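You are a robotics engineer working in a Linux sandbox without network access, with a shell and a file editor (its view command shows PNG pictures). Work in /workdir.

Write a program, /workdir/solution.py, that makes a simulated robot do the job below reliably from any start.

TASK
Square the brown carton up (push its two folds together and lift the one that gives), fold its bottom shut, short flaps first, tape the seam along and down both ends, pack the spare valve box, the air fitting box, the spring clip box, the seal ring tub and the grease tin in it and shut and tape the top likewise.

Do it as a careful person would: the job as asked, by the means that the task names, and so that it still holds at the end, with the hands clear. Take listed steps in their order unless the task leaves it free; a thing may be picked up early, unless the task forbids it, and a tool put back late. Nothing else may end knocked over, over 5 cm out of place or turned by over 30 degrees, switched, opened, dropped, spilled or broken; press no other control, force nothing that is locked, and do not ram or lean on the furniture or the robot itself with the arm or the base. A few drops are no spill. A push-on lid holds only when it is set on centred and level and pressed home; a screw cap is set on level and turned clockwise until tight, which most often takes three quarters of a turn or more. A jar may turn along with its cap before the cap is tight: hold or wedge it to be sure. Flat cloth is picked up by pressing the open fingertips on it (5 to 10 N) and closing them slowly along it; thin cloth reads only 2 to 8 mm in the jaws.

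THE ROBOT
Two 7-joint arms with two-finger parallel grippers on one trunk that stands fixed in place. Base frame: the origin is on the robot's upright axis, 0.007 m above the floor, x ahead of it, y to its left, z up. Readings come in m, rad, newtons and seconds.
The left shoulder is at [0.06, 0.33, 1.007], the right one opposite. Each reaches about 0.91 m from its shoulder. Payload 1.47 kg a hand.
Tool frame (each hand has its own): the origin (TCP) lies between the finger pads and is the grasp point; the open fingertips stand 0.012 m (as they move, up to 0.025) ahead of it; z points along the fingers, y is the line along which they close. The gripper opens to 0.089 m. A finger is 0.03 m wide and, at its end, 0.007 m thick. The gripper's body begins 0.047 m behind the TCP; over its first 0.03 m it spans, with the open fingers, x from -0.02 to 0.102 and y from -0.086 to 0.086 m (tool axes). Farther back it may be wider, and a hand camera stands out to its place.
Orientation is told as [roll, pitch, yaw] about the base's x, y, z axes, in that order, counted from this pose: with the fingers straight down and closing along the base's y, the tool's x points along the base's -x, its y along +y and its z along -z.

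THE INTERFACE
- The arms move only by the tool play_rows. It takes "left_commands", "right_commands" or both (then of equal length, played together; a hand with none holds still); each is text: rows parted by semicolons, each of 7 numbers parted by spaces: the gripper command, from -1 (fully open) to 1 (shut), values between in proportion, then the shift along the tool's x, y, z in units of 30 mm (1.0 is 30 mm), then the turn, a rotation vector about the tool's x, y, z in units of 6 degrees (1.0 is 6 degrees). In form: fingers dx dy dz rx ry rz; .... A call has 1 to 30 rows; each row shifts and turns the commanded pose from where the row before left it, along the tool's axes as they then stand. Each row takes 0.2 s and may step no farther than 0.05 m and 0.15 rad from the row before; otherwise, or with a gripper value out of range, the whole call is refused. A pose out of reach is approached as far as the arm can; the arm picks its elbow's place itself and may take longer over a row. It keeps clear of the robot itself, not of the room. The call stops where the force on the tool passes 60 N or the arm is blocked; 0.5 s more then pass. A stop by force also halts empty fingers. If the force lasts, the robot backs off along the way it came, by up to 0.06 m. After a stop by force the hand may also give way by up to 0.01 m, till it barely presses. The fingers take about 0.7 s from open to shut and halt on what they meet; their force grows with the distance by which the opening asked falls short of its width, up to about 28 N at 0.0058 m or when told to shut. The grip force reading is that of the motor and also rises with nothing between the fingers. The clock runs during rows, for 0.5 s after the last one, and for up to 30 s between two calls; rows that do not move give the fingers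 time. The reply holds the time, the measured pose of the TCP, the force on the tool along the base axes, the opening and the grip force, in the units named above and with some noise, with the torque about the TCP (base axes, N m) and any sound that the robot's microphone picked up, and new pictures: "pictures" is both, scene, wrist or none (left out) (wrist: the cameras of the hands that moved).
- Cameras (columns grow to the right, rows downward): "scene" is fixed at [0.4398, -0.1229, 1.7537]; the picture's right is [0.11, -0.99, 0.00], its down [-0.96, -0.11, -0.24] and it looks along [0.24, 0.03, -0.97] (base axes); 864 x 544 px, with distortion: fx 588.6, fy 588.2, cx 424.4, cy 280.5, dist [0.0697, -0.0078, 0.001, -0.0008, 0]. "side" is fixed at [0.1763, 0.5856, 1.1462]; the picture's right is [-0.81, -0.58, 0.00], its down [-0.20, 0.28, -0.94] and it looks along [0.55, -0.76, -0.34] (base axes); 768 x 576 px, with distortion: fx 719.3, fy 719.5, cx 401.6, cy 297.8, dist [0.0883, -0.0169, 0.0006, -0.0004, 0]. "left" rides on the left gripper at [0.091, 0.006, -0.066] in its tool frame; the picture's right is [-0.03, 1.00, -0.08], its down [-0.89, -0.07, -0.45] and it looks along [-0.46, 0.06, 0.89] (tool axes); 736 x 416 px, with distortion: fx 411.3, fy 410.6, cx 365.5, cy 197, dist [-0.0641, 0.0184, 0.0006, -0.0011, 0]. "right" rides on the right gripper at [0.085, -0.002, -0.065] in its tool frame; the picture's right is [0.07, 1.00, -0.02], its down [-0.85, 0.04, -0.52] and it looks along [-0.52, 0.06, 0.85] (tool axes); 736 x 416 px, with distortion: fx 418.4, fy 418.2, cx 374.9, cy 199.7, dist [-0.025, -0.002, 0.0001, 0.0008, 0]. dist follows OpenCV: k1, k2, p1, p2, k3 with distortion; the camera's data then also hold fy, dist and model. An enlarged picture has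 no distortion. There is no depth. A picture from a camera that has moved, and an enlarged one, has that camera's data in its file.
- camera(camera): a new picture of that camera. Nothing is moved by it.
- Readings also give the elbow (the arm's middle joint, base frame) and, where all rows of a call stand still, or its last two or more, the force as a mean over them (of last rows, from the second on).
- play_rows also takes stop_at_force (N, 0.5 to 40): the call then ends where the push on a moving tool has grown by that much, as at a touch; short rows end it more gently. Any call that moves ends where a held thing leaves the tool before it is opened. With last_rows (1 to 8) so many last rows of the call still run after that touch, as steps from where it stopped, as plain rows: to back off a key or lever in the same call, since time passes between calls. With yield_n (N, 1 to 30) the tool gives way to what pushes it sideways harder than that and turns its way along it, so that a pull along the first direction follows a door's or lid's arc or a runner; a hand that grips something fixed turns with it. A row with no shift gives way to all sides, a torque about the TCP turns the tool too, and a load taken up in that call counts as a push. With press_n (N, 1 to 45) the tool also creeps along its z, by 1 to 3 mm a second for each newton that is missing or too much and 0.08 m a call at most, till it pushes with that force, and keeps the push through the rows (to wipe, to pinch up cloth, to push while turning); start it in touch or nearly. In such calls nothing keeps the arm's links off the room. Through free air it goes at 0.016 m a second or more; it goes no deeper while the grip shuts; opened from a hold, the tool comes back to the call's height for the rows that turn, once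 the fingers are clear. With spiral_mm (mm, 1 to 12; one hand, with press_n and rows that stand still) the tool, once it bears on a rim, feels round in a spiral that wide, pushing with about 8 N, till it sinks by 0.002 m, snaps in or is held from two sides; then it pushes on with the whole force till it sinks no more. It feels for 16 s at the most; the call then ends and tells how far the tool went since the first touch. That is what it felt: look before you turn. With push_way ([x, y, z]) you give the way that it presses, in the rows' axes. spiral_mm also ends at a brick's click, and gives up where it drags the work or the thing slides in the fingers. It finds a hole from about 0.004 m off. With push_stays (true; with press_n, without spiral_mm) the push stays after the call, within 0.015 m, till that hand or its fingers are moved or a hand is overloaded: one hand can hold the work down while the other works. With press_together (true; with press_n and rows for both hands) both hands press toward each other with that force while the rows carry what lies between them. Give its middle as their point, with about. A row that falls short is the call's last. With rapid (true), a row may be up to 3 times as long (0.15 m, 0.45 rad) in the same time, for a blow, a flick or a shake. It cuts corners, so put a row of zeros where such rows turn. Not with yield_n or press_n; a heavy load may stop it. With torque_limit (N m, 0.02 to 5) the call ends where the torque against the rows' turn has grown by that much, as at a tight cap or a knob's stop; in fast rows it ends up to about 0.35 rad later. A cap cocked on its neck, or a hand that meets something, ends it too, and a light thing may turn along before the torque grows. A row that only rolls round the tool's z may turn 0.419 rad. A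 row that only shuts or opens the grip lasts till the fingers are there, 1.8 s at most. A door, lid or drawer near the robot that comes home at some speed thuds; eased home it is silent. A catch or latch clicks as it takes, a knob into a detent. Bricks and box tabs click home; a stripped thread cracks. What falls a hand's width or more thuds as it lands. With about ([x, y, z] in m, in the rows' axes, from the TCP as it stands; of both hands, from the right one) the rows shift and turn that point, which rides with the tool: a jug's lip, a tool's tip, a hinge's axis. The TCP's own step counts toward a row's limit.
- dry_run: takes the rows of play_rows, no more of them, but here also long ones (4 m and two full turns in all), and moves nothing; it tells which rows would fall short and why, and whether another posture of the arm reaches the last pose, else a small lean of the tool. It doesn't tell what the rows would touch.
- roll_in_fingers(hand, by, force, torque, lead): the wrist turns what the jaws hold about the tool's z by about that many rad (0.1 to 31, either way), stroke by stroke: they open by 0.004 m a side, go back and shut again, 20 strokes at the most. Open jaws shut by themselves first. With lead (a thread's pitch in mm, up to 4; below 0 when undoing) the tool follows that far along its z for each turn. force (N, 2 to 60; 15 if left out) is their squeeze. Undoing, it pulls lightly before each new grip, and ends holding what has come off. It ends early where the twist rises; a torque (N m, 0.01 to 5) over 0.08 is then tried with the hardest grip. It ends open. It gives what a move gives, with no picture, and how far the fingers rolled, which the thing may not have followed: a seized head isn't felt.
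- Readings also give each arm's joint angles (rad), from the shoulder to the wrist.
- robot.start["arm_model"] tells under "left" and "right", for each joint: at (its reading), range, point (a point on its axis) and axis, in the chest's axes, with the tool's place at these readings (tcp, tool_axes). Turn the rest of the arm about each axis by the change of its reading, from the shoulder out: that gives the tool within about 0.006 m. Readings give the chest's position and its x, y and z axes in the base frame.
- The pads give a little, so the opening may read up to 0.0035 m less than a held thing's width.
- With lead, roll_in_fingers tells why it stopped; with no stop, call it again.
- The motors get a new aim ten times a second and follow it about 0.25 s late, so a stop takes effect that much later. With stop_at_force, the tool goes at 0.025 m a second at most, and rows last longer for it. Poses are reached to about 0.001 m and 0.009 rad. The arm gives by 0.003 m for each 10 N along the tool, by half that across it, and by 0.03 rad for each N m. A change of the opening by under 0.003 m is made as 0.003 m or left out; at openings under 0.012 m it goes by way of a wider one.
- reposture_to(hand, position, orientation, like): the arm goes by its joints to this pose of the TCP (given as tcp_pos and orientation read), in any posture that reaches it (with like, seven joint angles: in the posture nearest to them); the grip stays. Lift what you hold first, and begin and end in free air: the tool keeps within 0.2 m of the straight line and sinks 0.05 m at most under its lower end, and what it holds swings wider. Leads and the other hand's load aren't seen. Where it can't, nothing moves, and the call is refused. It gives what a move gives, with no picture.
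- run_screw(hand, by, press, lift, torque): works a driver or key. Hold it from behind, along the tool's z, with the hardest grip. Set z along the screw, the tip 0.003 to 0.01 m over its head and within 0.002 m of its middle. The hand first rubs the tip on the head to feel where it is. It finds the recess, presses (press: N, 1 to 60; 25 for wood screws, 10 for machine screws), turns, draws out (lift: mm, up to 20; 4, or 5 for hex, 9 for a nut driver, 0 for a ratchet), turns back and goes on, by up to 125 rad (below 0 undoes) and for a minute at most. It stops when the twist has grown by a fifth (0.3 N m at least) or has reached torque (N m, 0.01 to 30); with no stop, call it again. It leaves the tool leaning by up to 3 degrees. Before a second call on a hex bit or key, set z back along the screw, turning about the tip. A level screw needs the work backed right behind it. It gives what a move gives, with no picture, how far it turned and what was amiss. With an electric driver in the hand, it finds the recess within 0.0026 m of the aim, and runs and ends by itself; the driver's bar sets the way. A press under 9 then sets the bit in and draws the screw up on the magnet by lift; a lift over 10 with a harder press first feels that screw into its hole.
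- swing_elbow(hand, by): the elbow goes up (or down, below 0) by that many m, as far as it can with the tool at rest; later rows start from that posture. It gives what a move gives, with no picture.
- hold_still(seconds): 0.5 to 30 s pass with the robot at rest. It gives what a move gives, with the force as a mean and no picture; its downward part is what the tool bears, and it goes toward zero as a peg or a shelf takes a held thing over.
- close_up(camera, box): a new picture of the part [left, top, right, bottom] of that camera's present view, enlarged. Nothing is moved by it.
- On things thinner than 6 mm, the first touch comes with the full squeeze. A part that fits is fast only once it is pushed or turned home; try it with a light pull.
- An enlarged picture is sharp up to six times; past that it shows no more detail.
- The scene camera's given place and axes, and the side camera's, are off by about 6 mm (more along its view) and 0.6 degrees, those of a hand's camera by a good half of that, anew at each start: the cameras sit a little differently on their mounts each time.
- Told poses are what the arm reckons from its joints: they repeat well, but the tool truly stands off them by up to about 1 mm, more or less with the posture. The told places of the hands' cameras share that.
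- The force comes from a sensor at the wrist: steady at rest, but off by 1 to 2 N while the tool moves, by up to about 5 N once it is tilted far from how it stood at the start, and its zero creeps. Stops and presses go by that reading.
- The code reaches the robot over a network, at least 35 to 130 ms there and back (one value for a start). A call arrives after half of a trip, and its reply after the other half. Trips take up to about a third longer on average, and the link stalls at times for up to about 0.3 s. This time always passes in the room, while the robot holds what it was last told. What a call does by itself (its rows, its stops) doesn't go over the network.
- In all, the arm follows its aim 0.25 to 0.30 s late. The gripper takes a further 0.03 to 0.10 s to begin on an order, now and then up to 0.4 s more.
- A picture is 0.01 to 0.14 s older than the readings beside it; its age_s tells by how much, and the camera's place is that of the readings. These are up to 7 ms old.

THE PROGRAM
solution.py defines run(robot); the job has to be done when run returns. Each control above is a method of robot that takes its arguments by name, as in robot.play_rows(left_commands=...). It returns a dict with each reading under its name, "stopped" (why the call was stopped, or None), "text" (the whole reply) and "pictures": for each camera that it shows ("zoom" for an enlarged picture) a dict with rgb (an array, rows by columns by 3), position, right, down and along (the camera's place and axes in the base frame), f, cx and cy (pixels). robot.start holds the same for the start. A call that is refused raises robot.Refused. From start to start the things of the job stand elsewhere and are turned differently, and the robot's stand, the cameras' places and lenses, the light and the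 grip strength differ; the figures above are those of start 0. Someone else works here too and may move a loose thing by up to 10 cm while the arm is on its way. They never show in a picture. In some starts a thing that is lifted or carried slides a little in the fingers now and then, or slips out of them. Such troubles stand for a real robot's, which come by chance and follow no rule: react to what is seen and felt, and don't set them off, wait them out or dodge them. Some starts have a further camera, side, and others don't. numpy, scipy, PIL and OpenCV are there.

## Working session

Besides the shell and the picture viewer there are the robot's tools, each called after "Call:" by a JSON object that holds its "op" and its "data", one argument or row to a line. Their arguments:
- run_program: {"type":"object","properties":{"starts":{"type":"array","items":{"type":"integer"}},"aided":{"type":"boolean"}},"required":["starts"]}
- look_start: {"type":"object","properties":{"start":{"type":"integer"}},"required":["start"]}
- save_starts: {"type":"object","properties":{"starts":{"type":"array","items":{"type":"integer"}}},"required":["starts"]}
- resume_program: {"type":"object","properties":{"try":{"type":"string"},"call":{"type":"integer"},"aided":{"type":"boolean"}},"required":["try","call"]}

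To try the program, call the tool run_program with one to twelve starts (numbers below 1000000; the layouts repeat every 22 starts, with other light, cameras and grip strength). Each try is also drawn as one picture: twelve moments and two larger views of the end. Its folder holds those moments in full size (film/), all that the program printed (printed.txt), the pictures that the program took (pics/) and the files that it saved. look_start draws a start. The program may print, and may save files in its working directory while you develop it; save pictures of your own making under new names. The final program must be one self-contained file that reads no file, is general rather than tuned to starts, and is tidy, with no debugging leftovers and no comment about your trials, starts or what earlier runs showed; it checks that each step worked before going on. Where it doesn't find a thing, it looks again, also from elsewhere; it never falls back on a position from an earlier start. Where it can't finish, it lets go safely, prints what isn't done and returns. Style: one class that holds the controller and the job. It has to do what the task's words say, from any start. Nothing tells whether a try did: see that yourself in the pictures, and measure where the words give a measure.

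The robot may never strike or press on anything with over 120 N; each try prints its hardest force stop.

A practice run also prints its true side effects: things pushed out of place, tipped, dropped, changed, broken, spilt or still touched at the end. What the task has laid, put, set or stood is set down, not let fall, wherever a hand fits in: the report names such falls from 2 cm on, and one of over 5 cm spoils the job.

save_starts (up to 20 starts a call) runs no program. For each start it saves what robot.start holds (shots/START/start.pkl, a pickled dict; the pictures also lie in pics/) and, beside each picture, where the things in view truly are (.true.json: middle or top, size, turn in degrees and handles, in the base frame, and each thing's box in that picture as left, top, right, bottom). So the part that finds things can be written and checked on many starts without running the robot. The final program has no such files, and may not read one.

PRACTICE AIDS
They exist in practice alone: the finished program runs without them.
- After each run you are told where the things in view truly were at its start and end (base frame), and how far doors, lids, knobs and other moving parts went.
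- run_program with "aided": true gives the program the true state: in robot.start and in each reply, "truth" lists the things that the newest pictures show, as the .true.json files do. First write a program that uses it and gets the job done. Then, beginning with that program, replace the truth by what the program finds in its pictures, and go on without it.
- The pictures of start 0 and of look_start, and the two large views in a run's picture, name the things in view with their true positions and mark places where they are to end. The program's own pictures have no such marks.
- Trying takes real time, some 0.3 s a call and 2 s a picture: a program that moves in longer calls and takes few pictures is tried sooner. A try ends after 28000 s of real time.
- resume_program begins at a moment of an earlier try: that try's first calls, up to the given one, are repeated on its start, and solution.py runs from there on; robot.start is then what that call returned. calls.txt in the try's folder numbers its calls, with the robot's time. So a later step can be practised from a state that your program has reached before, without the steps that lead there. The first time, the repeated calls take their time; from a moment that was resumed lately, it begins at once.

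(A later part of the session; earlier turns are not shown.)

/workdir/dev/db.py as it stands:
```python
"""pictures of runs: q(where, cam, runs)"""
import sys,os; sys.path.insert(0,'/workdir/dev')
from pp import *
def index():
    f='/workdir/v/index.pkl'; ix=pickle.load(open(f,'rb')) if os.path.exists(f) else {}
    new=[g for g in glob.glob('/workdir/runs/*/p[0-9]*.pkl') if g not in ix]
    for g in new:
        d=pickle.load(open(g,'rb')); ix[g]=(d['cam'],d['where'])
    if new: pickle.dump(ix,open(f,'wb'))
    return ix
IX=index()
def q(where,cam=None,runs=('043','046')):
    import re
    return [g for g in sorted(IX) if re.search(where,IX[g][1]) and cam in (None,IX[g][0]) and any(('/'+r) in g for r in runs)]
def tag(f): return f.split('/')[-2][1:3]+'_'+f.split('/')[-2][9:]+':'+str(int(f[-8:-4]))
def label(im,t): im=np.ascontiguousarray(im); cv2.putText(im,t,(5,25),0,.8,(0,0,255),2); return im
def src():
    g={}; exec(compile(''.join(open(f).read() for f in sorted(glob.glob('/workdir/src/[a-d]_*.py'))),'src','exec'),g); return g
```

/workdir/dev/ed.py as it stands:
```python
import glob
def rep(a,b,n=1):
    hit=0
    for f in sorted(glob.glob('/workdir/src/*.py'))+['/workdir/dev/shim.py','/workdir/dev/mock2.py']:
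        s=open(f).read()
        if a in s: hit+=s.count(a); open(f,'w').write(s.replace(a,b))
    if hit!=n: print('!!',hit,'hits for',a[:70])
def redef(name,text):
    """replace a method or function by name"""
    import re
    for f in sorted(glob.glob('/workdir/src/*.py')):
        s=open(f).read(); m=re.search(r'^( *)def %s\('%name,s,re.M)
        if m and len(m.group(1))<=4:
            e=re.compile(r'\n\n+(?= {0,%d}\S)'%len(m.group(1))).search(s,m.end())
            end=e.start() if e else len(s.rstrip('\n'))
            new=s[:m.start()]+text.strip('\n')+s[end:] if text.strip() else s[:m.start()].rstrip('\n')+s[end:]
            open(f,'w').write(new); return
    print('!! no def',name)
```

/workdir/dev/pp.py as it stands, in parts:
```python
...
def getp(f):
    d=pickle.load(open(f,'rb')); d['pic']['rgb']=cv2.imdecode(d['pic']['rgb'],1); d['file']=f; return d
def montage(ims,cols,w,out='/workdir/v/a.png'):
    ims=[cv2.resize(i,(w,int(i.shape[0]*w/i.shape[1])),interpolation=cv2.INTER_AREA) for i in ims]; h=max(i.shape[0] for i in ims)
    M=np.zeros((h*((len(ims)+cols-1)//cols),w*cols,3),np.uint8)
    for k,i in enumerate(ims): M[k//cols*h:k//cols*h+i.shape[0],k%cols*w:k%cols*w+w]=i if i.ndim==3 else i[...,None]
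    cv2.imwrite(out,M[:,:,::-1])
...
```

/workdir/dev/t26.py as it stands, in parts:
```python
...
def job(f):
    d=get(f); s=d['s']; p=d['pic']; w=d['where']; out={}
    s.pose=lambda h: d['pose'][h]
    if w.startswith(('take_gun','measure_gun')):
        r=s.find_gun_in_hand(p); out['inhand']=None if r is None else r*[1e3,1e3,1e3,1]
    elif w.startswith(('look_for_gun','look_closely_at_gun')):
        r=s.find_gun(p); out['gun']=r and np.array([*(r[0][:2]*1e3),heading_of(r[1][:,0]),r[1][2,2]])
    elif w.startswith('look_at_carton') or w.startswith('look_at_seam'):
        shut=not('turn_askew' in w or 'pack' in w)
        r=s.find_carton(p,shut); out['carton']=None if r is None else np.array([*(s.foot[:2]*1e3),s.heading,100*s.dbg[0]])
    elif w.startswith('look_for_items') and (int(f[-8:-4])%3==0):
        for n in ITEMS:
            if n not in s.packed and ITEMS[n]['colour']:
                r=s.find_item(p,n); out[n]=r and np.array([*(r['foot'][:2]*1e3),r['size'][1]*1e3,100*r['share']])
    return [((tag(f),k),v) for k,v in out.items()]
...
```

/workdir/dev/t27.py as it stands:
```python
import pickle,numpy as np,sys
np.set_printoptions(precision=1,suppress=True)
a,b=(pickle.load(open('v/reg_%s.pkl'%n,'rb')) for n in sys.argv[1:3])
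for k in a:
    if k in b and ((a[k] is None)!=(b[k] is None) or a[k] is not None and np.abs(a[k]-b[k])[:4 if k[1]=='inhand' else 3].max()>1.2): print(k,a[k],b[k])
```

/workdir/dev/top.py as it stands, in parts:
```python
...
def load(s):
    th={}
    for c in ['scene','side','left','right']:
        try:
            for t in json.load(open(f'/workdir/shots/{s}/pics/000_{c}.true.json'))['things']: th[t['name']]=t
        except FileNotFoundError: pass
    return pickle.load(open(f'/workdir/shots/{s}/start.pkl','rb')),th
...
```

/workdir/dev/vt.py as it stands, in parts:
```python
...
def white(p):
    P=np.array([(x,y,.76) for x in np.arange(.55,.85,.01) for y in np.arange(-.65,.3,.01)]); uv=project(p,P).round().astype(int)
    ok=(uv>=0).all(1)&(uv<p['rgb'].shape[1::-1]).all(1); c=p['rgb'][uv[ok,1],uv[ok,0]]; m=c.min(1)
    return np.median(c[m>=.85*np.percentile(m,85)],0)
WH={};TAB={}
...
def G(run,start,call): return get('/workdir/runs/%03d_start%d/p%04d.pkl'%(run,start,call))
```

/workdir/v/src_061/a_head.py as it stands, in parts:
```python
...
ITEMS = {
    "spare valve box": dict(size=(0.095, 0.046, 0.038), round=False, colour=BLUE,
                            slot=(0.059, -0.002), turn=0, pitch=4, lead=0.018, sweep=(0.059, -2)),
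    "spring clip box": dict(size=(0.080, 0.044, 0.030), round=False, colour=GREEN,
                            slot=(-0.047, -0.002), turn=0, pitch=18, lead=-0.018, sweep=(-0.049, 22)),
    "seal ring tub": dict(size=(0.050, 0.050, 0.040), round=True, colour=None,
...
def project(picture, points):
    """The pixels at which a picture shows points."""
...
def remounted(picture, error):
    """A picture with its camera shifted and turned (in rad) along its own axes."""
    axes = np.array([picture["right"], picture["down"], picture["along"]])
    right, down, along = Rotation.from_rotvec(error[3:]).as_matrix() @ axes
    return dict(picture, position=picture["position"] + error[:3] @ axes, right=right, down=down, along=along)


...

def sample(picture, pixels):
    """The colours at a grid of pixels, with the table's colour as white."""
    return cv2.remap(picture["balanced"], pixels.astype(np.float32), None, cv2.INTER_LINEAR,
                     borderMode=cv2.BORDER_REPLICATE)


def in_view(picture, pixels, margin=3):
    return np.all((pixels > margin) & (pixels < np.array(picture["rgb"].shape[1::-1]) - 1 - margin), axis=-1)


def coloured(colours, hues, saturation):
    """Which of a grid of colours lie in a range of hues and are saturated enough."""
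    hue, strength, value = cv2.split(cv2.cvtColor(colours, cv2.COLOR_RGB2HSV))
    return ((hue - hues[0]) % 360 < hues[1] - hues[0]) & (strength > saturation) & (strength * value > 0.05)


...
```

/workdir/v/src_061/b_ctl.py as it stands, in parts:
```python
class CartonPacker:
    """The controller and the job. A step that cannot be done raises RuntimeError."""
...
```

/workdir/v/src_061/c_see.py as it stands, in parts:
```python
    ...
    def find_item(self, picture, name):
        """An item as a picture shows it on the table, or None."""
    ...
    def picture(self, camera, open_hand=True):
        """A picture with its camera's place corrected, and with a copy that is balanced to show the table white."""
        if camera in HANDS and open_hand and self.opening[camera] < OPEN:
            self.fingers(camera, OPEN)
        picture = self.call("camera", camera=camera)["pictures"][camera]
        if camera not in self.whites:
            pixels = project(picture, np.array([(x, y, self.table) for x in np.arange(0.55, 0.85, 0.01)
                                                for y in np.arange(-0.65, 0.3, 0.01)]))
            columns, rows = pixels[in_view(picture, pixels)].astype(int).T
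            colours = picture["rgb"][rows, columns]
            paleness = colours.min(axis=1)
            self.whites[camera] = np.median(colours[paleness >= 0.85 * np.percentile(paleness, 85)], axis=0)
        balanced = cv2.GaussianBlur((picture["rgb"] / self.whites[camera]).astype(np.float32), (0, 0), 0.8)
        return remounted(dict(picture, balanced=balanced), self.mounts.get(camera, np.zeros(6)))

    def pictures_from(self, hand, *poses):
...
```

View /workdir/v/a.png

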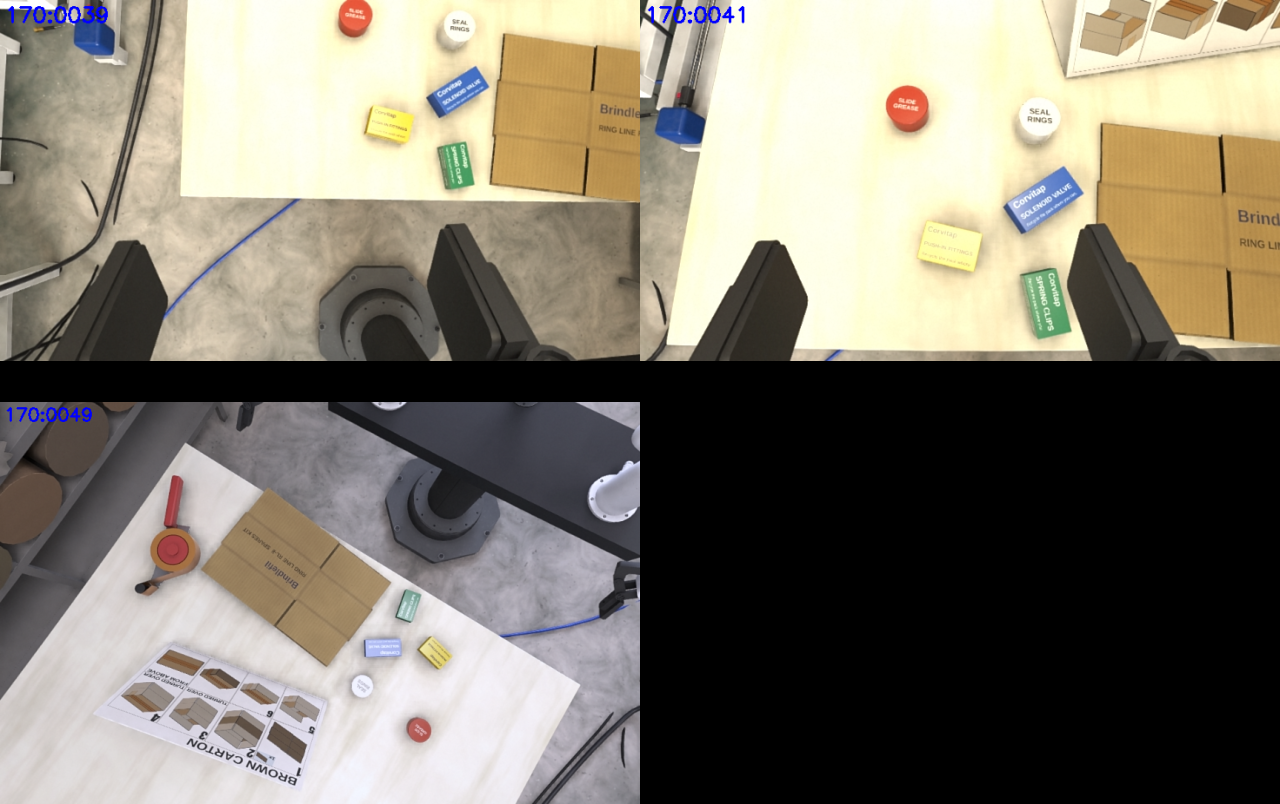

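```bash
cd /workdir && cat > dev/t35.py <<'E'
import sys; sys.path.insert(0,'dev')
from vt import *
ims=[]
for c in (39,41,179):
    d=G(62,170,c); s=d['s']; p=d['pic']; print(d['where'],s.whites)
    for sat in (.15,.22,.3,.4):
        ITEMS['air fitting box']['colour']=((37,85),sat); r=s.find_item(p,'air fitting box'); print(sat,r and (r['foot']*1e3,r['size']*1e3,round(r['heading']),round(r['share'],2)))
        if sat in(.15,.3):
            im=p['rgb'].copy(); im[coloured(p['balanced'],(37,85),sat)]//=2; ims.append(im)
montage(ims,2,560)
E
python3 dev/t35.py
```

```text
look_for_items:773<get_bearings:864 {'right': array([220., 225., 188.]), 'left': array([255., 255., 254.])}
0.15 None
0.22 None
0.3 (array([645.17,  96.72, 760.  ]), array([70.33, 46.89, 31.88]), 253, np.float64(0.97))
0.4 None
look_for_items:773<get_bearings:864 {'right': array([220., 225., 188.]), 'left': array([255., 255., 254.])}
0.15 None
0.22 None
0.3 (array([643.43,  99.13, 760.  ]), array([73.25, 48.84, 33.21]), 74, np.float64(0.97))
0.4 None
look_for_items:773<look_closely:790<pick:1055 {'right': array([220., 225., 188.]), 'left': array([255., 255., 254.]), 'scene': array([234., 229., 229.])}
0.15 None
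0.22 None
0.3 (array([625.45,  27.92, 766.78]), array([68.58, 45.72, 31.09]), 254, np.float64(0.97))
0.4 (array([625.46,  27.87, 766.78]), array([68.5 , 45.67, 31.05]), 254, np.float64(0.97))
```

View /workdir/v/a.png

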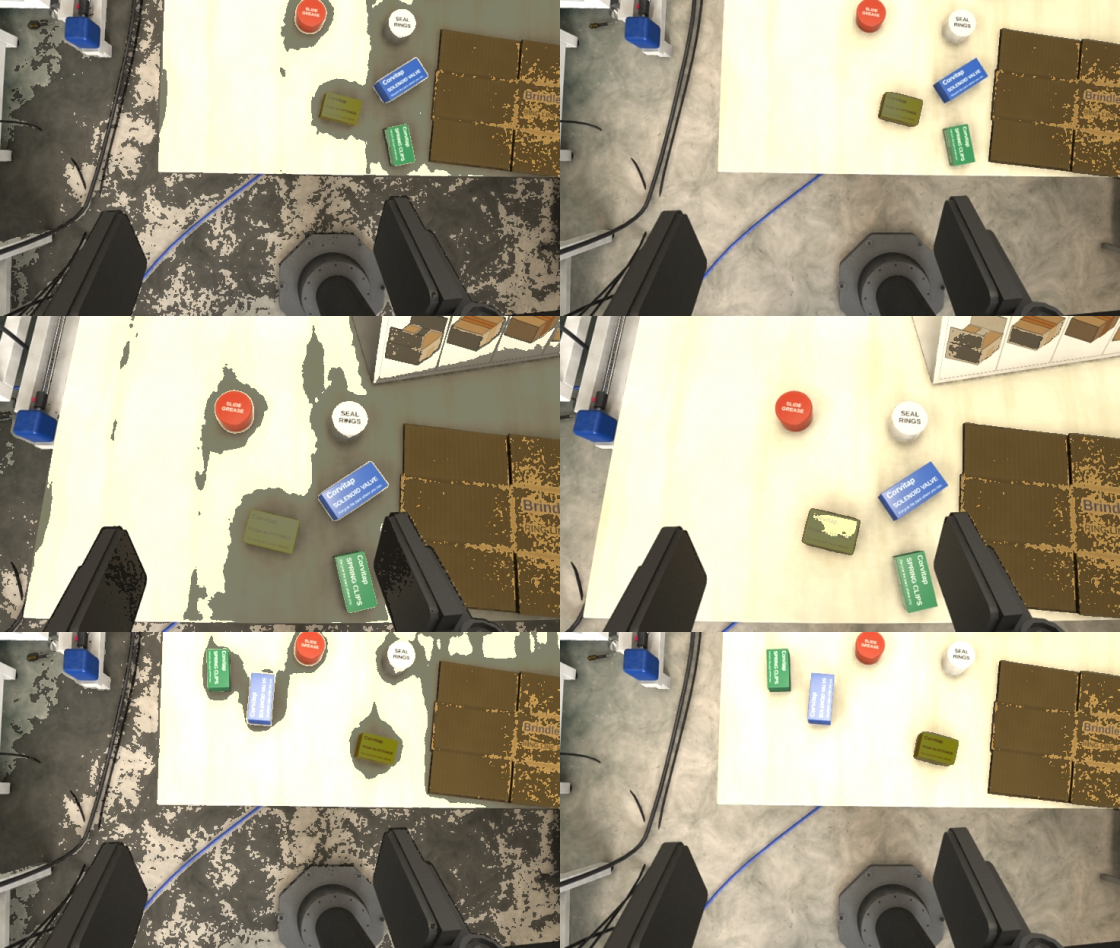

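```bash
cd /workdir && cat > dev/t36.py <<'E'
import sys; sys.path.insert(0,'dev')
from vt import *
seen=set()
for dd in sorted(glob.glob('/workdir/runs/0[456]*')):
    r=dd.split('/')[-1]
    if int(r[:3])<48 or r[4:] in seen: continue
    seen.add(r[4:]); done=set()
    for f in sorted(glob.glob(dd+'/p00[0-3]*.pkl')):
        d=pickle.load(open(f,'rb'))
        if d['cam'] in done: continue
        done.add(d['cam']); p=getp(f)['pic']
        px=project(p,np.array([(x,y,.76) for x in np.arange(.55,.85,.01) for y in np.arange(-.65,.3,.01)]))
        c,rw=px[in_view(p,px)].astype(int).T; C=p['rgb'][rw,c]; m=C.min(1); pale=m>=.85*np.percentile(m,85); old=np.median(C[pale],0)
        ok=C.max(1)<250; U=C[ok]; U=U[np.argsort(U.min(1))][-max(40,(pale&ok).sum()):]; new=np.median(U,0)
        if old.max()>238: print(r,d['cam'],len(C),pale.sum(),(pale&ok).sum(),old,new,np.percentile(U[:,2]/U[:,0],[10,50,90]))
print(len(seen))
E
python3 dev/t36.py
```

```text
049_start119 left 1448 937 621 [246. 239. 210.] [242. 235. 207.] [0.84 0.85 0.87]
050_start126 left 1784 830 361 [251. 246. 196.] [236. 230. 182.] [0.76 0.77 0.8 ]
050_start129 left 1853 828 112 [255. 252. 238.] [239. 243. 213.] [0.87 0.89 0.91]
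052_start140 left 1742 752 74 [255. 240. 207.] [243. 216. 188.] [0.75 0.77 1.13]
052_start142 right 2041 585 354 [243. 246. 213.] [240. 243. 205.] [0.83 0.85 0.91]
052_start144 right 2414 972 807 [239.  231.  216.5] [237. 228. 213.] [0.89 0.9  0.92]
060_start158 left 1575 777 713 [242. 207. 184.] [242. 207. 183.] [0.74 0.76 0.77]
062_start165 left 1797 1134 758 [227. 235. 245.] [222. 229. 239.] [1.06 1.08 1.09]
062_start168 right 2604 1097 565 [248. 238. 205.] [233. 223. 192.] [0.81 0.82 0.83]
062_start170 left 1769 1027 1 [255. 255. 254.] [229.  217.  184.5] [0.72 0.79 1.26]
66
```

```bash
cd /workdir && sed -i "s/if n not in s.packed and ITEMS\[n\]\['colour'\]:/if n not in s.packed:/; s/w.startswith('look_for_items') and (int(f\[-8:-4\])%3==0)/w.startswith(('look_for_items','look_closely:')) and ('170' not in f or int(f[-8:-4])<130)/" dev/t26.py && RS="049_start119 050_start126 051_start129 052_start140 052_start142 060_start158 062_start165 062_start168 062_start170" && time python3 dev/t26.py old $RS && python3 - <<'E'
import sys; sys.path.insert(0,'dev')
from ed import *
rep('''            pixels = project(picture, np.array([(x, y, self.table) for x in np.arange(0.55, 0.85, 0.01)
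                                                for y in np.arange(-0.65, 0.3, 0.01)]))
            columns, rows = pixels[in_view(picture, pixels)].astype(int).T
            colours = picture["rgb"][rows, columns]
            paleness = colours.min(axis=1)
            self.whites[camera] = np.median(colours[paleness >= 0.85 * np.percentile(paleness, 85)], axis=0)
        balanced = cv2.GaussianBlur((picture["rgb"] / self.whites[camera]).astype(np.float32), (0, 0), 0.8)
        return remounted(dict(picture, balanced=balanced), self.mounts.get(camera, np.zeros(6)))
''','''            self.whites[camera] = table_colour(picture, self.table)
        return remounted(balanced(picture, self.whites[camera]), self.mounts.get(camera, np.zeros(6)))
''')
rep('''"""A picture with its camera's place corrected, and with a copy that is balanced to show the table white."""''','''"""A picture with its camera's place and colours corrected."""''')
rep('''def sample(picture, pixels):''','''def table_colour(picture, height):
    """The table's colour in a picture: that of the palest spots on it that are not overexposed."""
    grid = itertools.product(np.arange(0.55, 0.85, 0.01), np.arange(-0.65, 0.3, 0.01), [height])
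    pixels = project(picture, np.array(list(grid)))
    columns, rows = pixels[in_view(picture, pixels)].astype(int).T
    colours = picture["rgb"][rows, columns]
    pale = 0.85 * np.percentile(colours.min(axis=1), 85)
    colours = sorted(colours[colours.max(axis=1) < 250], key=min)
    return np.median(colours[-max(40, sum(min(colour) >= pale for colour in colours)):], axis=0)


def balanced(picture, white):
    """A picture with a copy added in which a colour counts as white; what is overexposed stays white."""
    colours = picture["rgb"] / white
    overexposed = picture["rgb"][..., [np.argmax(white)]] > 250
    colours = np.where(overexposed, np.minimum(colours, 255 / max(white)), colours)
    return dict(picture, balanced=cv2.GaussianBlur(colours.astype(np.float32), (0, 0), 0.8))


def sample(picture, pixels):''')
E
cat >> dev/vt.py <<'E'
def get(f):
    d=getp(f); s=CartonPacker.__new__(CartonPacker); s.__dict__.update(d['state']); d['s']=s; c=d['cam']; k=(f[:-9],c)
    if k not in WH: WH[k]=table_colour(getp(next(g for g in sorted(glob.glob(f[:-9]+'p0*.pkl')) if pickle.load(open(g,'rb'))['cam']==c))['pic'],.76)
    d['pic']=remounted(balanced(d['pic'],WH[k]),s.mounts.get(c,np.zeros(6))); d['T']={t['name']:t for t in d['truth'] or []}; d['cal']=True; return d
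E
python3 dev/t26.py new $RS && python3 dev/t27.py old new | cut -c1-150 | tail -50
```

```text
1089 243
1089 220
('62_170:45', 'spare valve box') None [695.5 -23.4  43.2  96.7]
('62_170:45', 'spring clip box') [567.8 -14.9  38.5  92. ] [567.7 -15.5  39.9  93.3]
('62_170:45', 'seal ring tub') [804.1 -26.2  54.4  92.2] None
('62_170:45', 'air fitting box') None [643.7  98.6  49.   95.4]
('62_170:47', 'spring clip box') None [567.2 -17.2  40.5  75.9]
('62_170:47', 'seal ring tub') [803.6 -29.5  54.5  90.7] [803.8 -29.9  56.3  87.5]
('62_170:47', 'air fitting box') None [642.9  96.2  46.9  97.1]
('62_170:57', 'spring clip box') [570.4 -14.9  25.6  68.3] [569.9 -13.   40.6  89.1]
('62_170:57', 'seal ring tub') [802.  -25.1  53.8  93.5] None
('62_170:57', 'air fitting box') None [644.   98.3  46.6  96.7]
('62_170:59', 'spring clip box') [568.9 -16.3  38.6  73.2] [568.5 -13.   40.   76.6]
('62_170:59', 'seal ring tub') [801.5 -24.4  53.7  91. ] None
('62_170:59', 'air fitting box') None [643.3  99.   48.8  94.2]
('62_170:61', 'spring clip box') [569.3 -13.5  27.7  64.2] [567.  -13.6  29.8  59.1]
('62_170:61', 'air fitting box') None [644.3  98.4  48.2  96.5]
('62_170:63', 'spare valve box') None [694.9 -22.4  42.5  97.1]
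('62_170:63', 'spring clip box') [569.  -13.7  37.9  92.4] [568.7 -14.4  39.4  93.5]
('62_170:63', 'seal ring tub') [801.6 -24.9  53.4  91.1] None
('62_170:63', 'air fitting box') None [643.8  98.1  48.2  96. ]
('62_170:65', 'spring clip box') None [568.9 -13.3  40.   78.8]
('62_170:65', 'seal ring tub') [801.9 -25.2  53.6  91.1] None
('62_170:65', 'air fitting box') None [643.6  98.5  46.4  97.1]
('62_170:69', 'spring clip box') [569.7 -12.6  39.5  95.3] [570.4 -12.4  40.8  98.1]
('62_170:80', 'spring clip box') [792.9 323.   37.7  91.2] [792.  322.9  39.9  96. ]
('62_170:80', 'seal ring tub') [801.8 -25.1  53.8  92.3] None
('62_170:80', 'air fitting box') None [643.9  98.4  46.6  96.9]
('62_170:82', 'spring clip box') [792.3 324.7  38.1  95.9] [791.5 323.1  40.3  96.5]
('62_170:82', 'seal ring tub') [801.6 -24.7  53.7  89.3] None
('62_170:82', 'air fitting box') None [643.5  98.9  48.7  95.2]
('62_170:86', 'spare valve box') None [695.  -22.   42.5  97.7]
('62_170:86', 'seal ring tub') [801.8 -24.6  53.5  90.3] None
('62_170:86', 'air fitting box') None [643.9  98.4  48.2  95.7]
('62_170:88', 'spring clip box') [792.1 323.3  37.8  92.8] [791.8 323.   40.   96. ]
('62_170:88', 'seal ring tub') [802.  -25.3  53.7  90.3] [802.2 -25.6  55.3  87.3]
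('62_170:88', 'air fitting box') None [643.5  98.4  46.3  96.9]
('62_170:92', 'air fitting box') None [643.6  97.9  46.5  98.2]
('62_170:94', 'spring clip box') [792.7 322.8  36.9  94. ] [792.  322.6  39.7  95.5]
('62_170:94', 'seal ring tub') [802.2 -25.1  53.5  94. ] [802.5 -25.4  55.4  90.6]
('62_170:94', 'air fitting box') None [644.2  98.1  46.5  96.7]
('62_170:96', 'spring clip box') [792.3 324.5  37.8  94.8] [791.6 323.3  40.2  97.2]
('62_170:96', 'seal ring tub') [801.8 -24.8  53.4  91. ] [802.2 -25.1  55.   89.8]
('62_170:96', 'air fitting box') None [643.4  98.8  48.4  96. ]
('62_170:100', 'spare valve box') None [695.1 -22.2  42.6  97.9]
('62_170:100', 'seal ring tub') [801.9 -24.9  53.9  90. ] None
('62_170:102', 'spring clip box') [792.4 323.5  38.2  91.9] [791.8 323.   40.2  96.6]
('62_170:102', 'seal ring tub') [801.9 -25.3  54.1  90. ] None
('62_170:102', 'air fitting box') None [643.5  98.5  46.3  97.2]
('62_170:129', 'spring clip box') [792.8 323.   37.1  93.5] [792.1 322.8  39.6  96. ]
('62_170:129', 'seal ring tub') [802.  -25.   53.5  94.7] [802.3 -25.3  55.   92.9]
('62_170:129', 'air fitting box') None [626.   27.7  45.7  96.2]
real	2m20.283s
user	4m2.707s
sys	0m3.282s
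```

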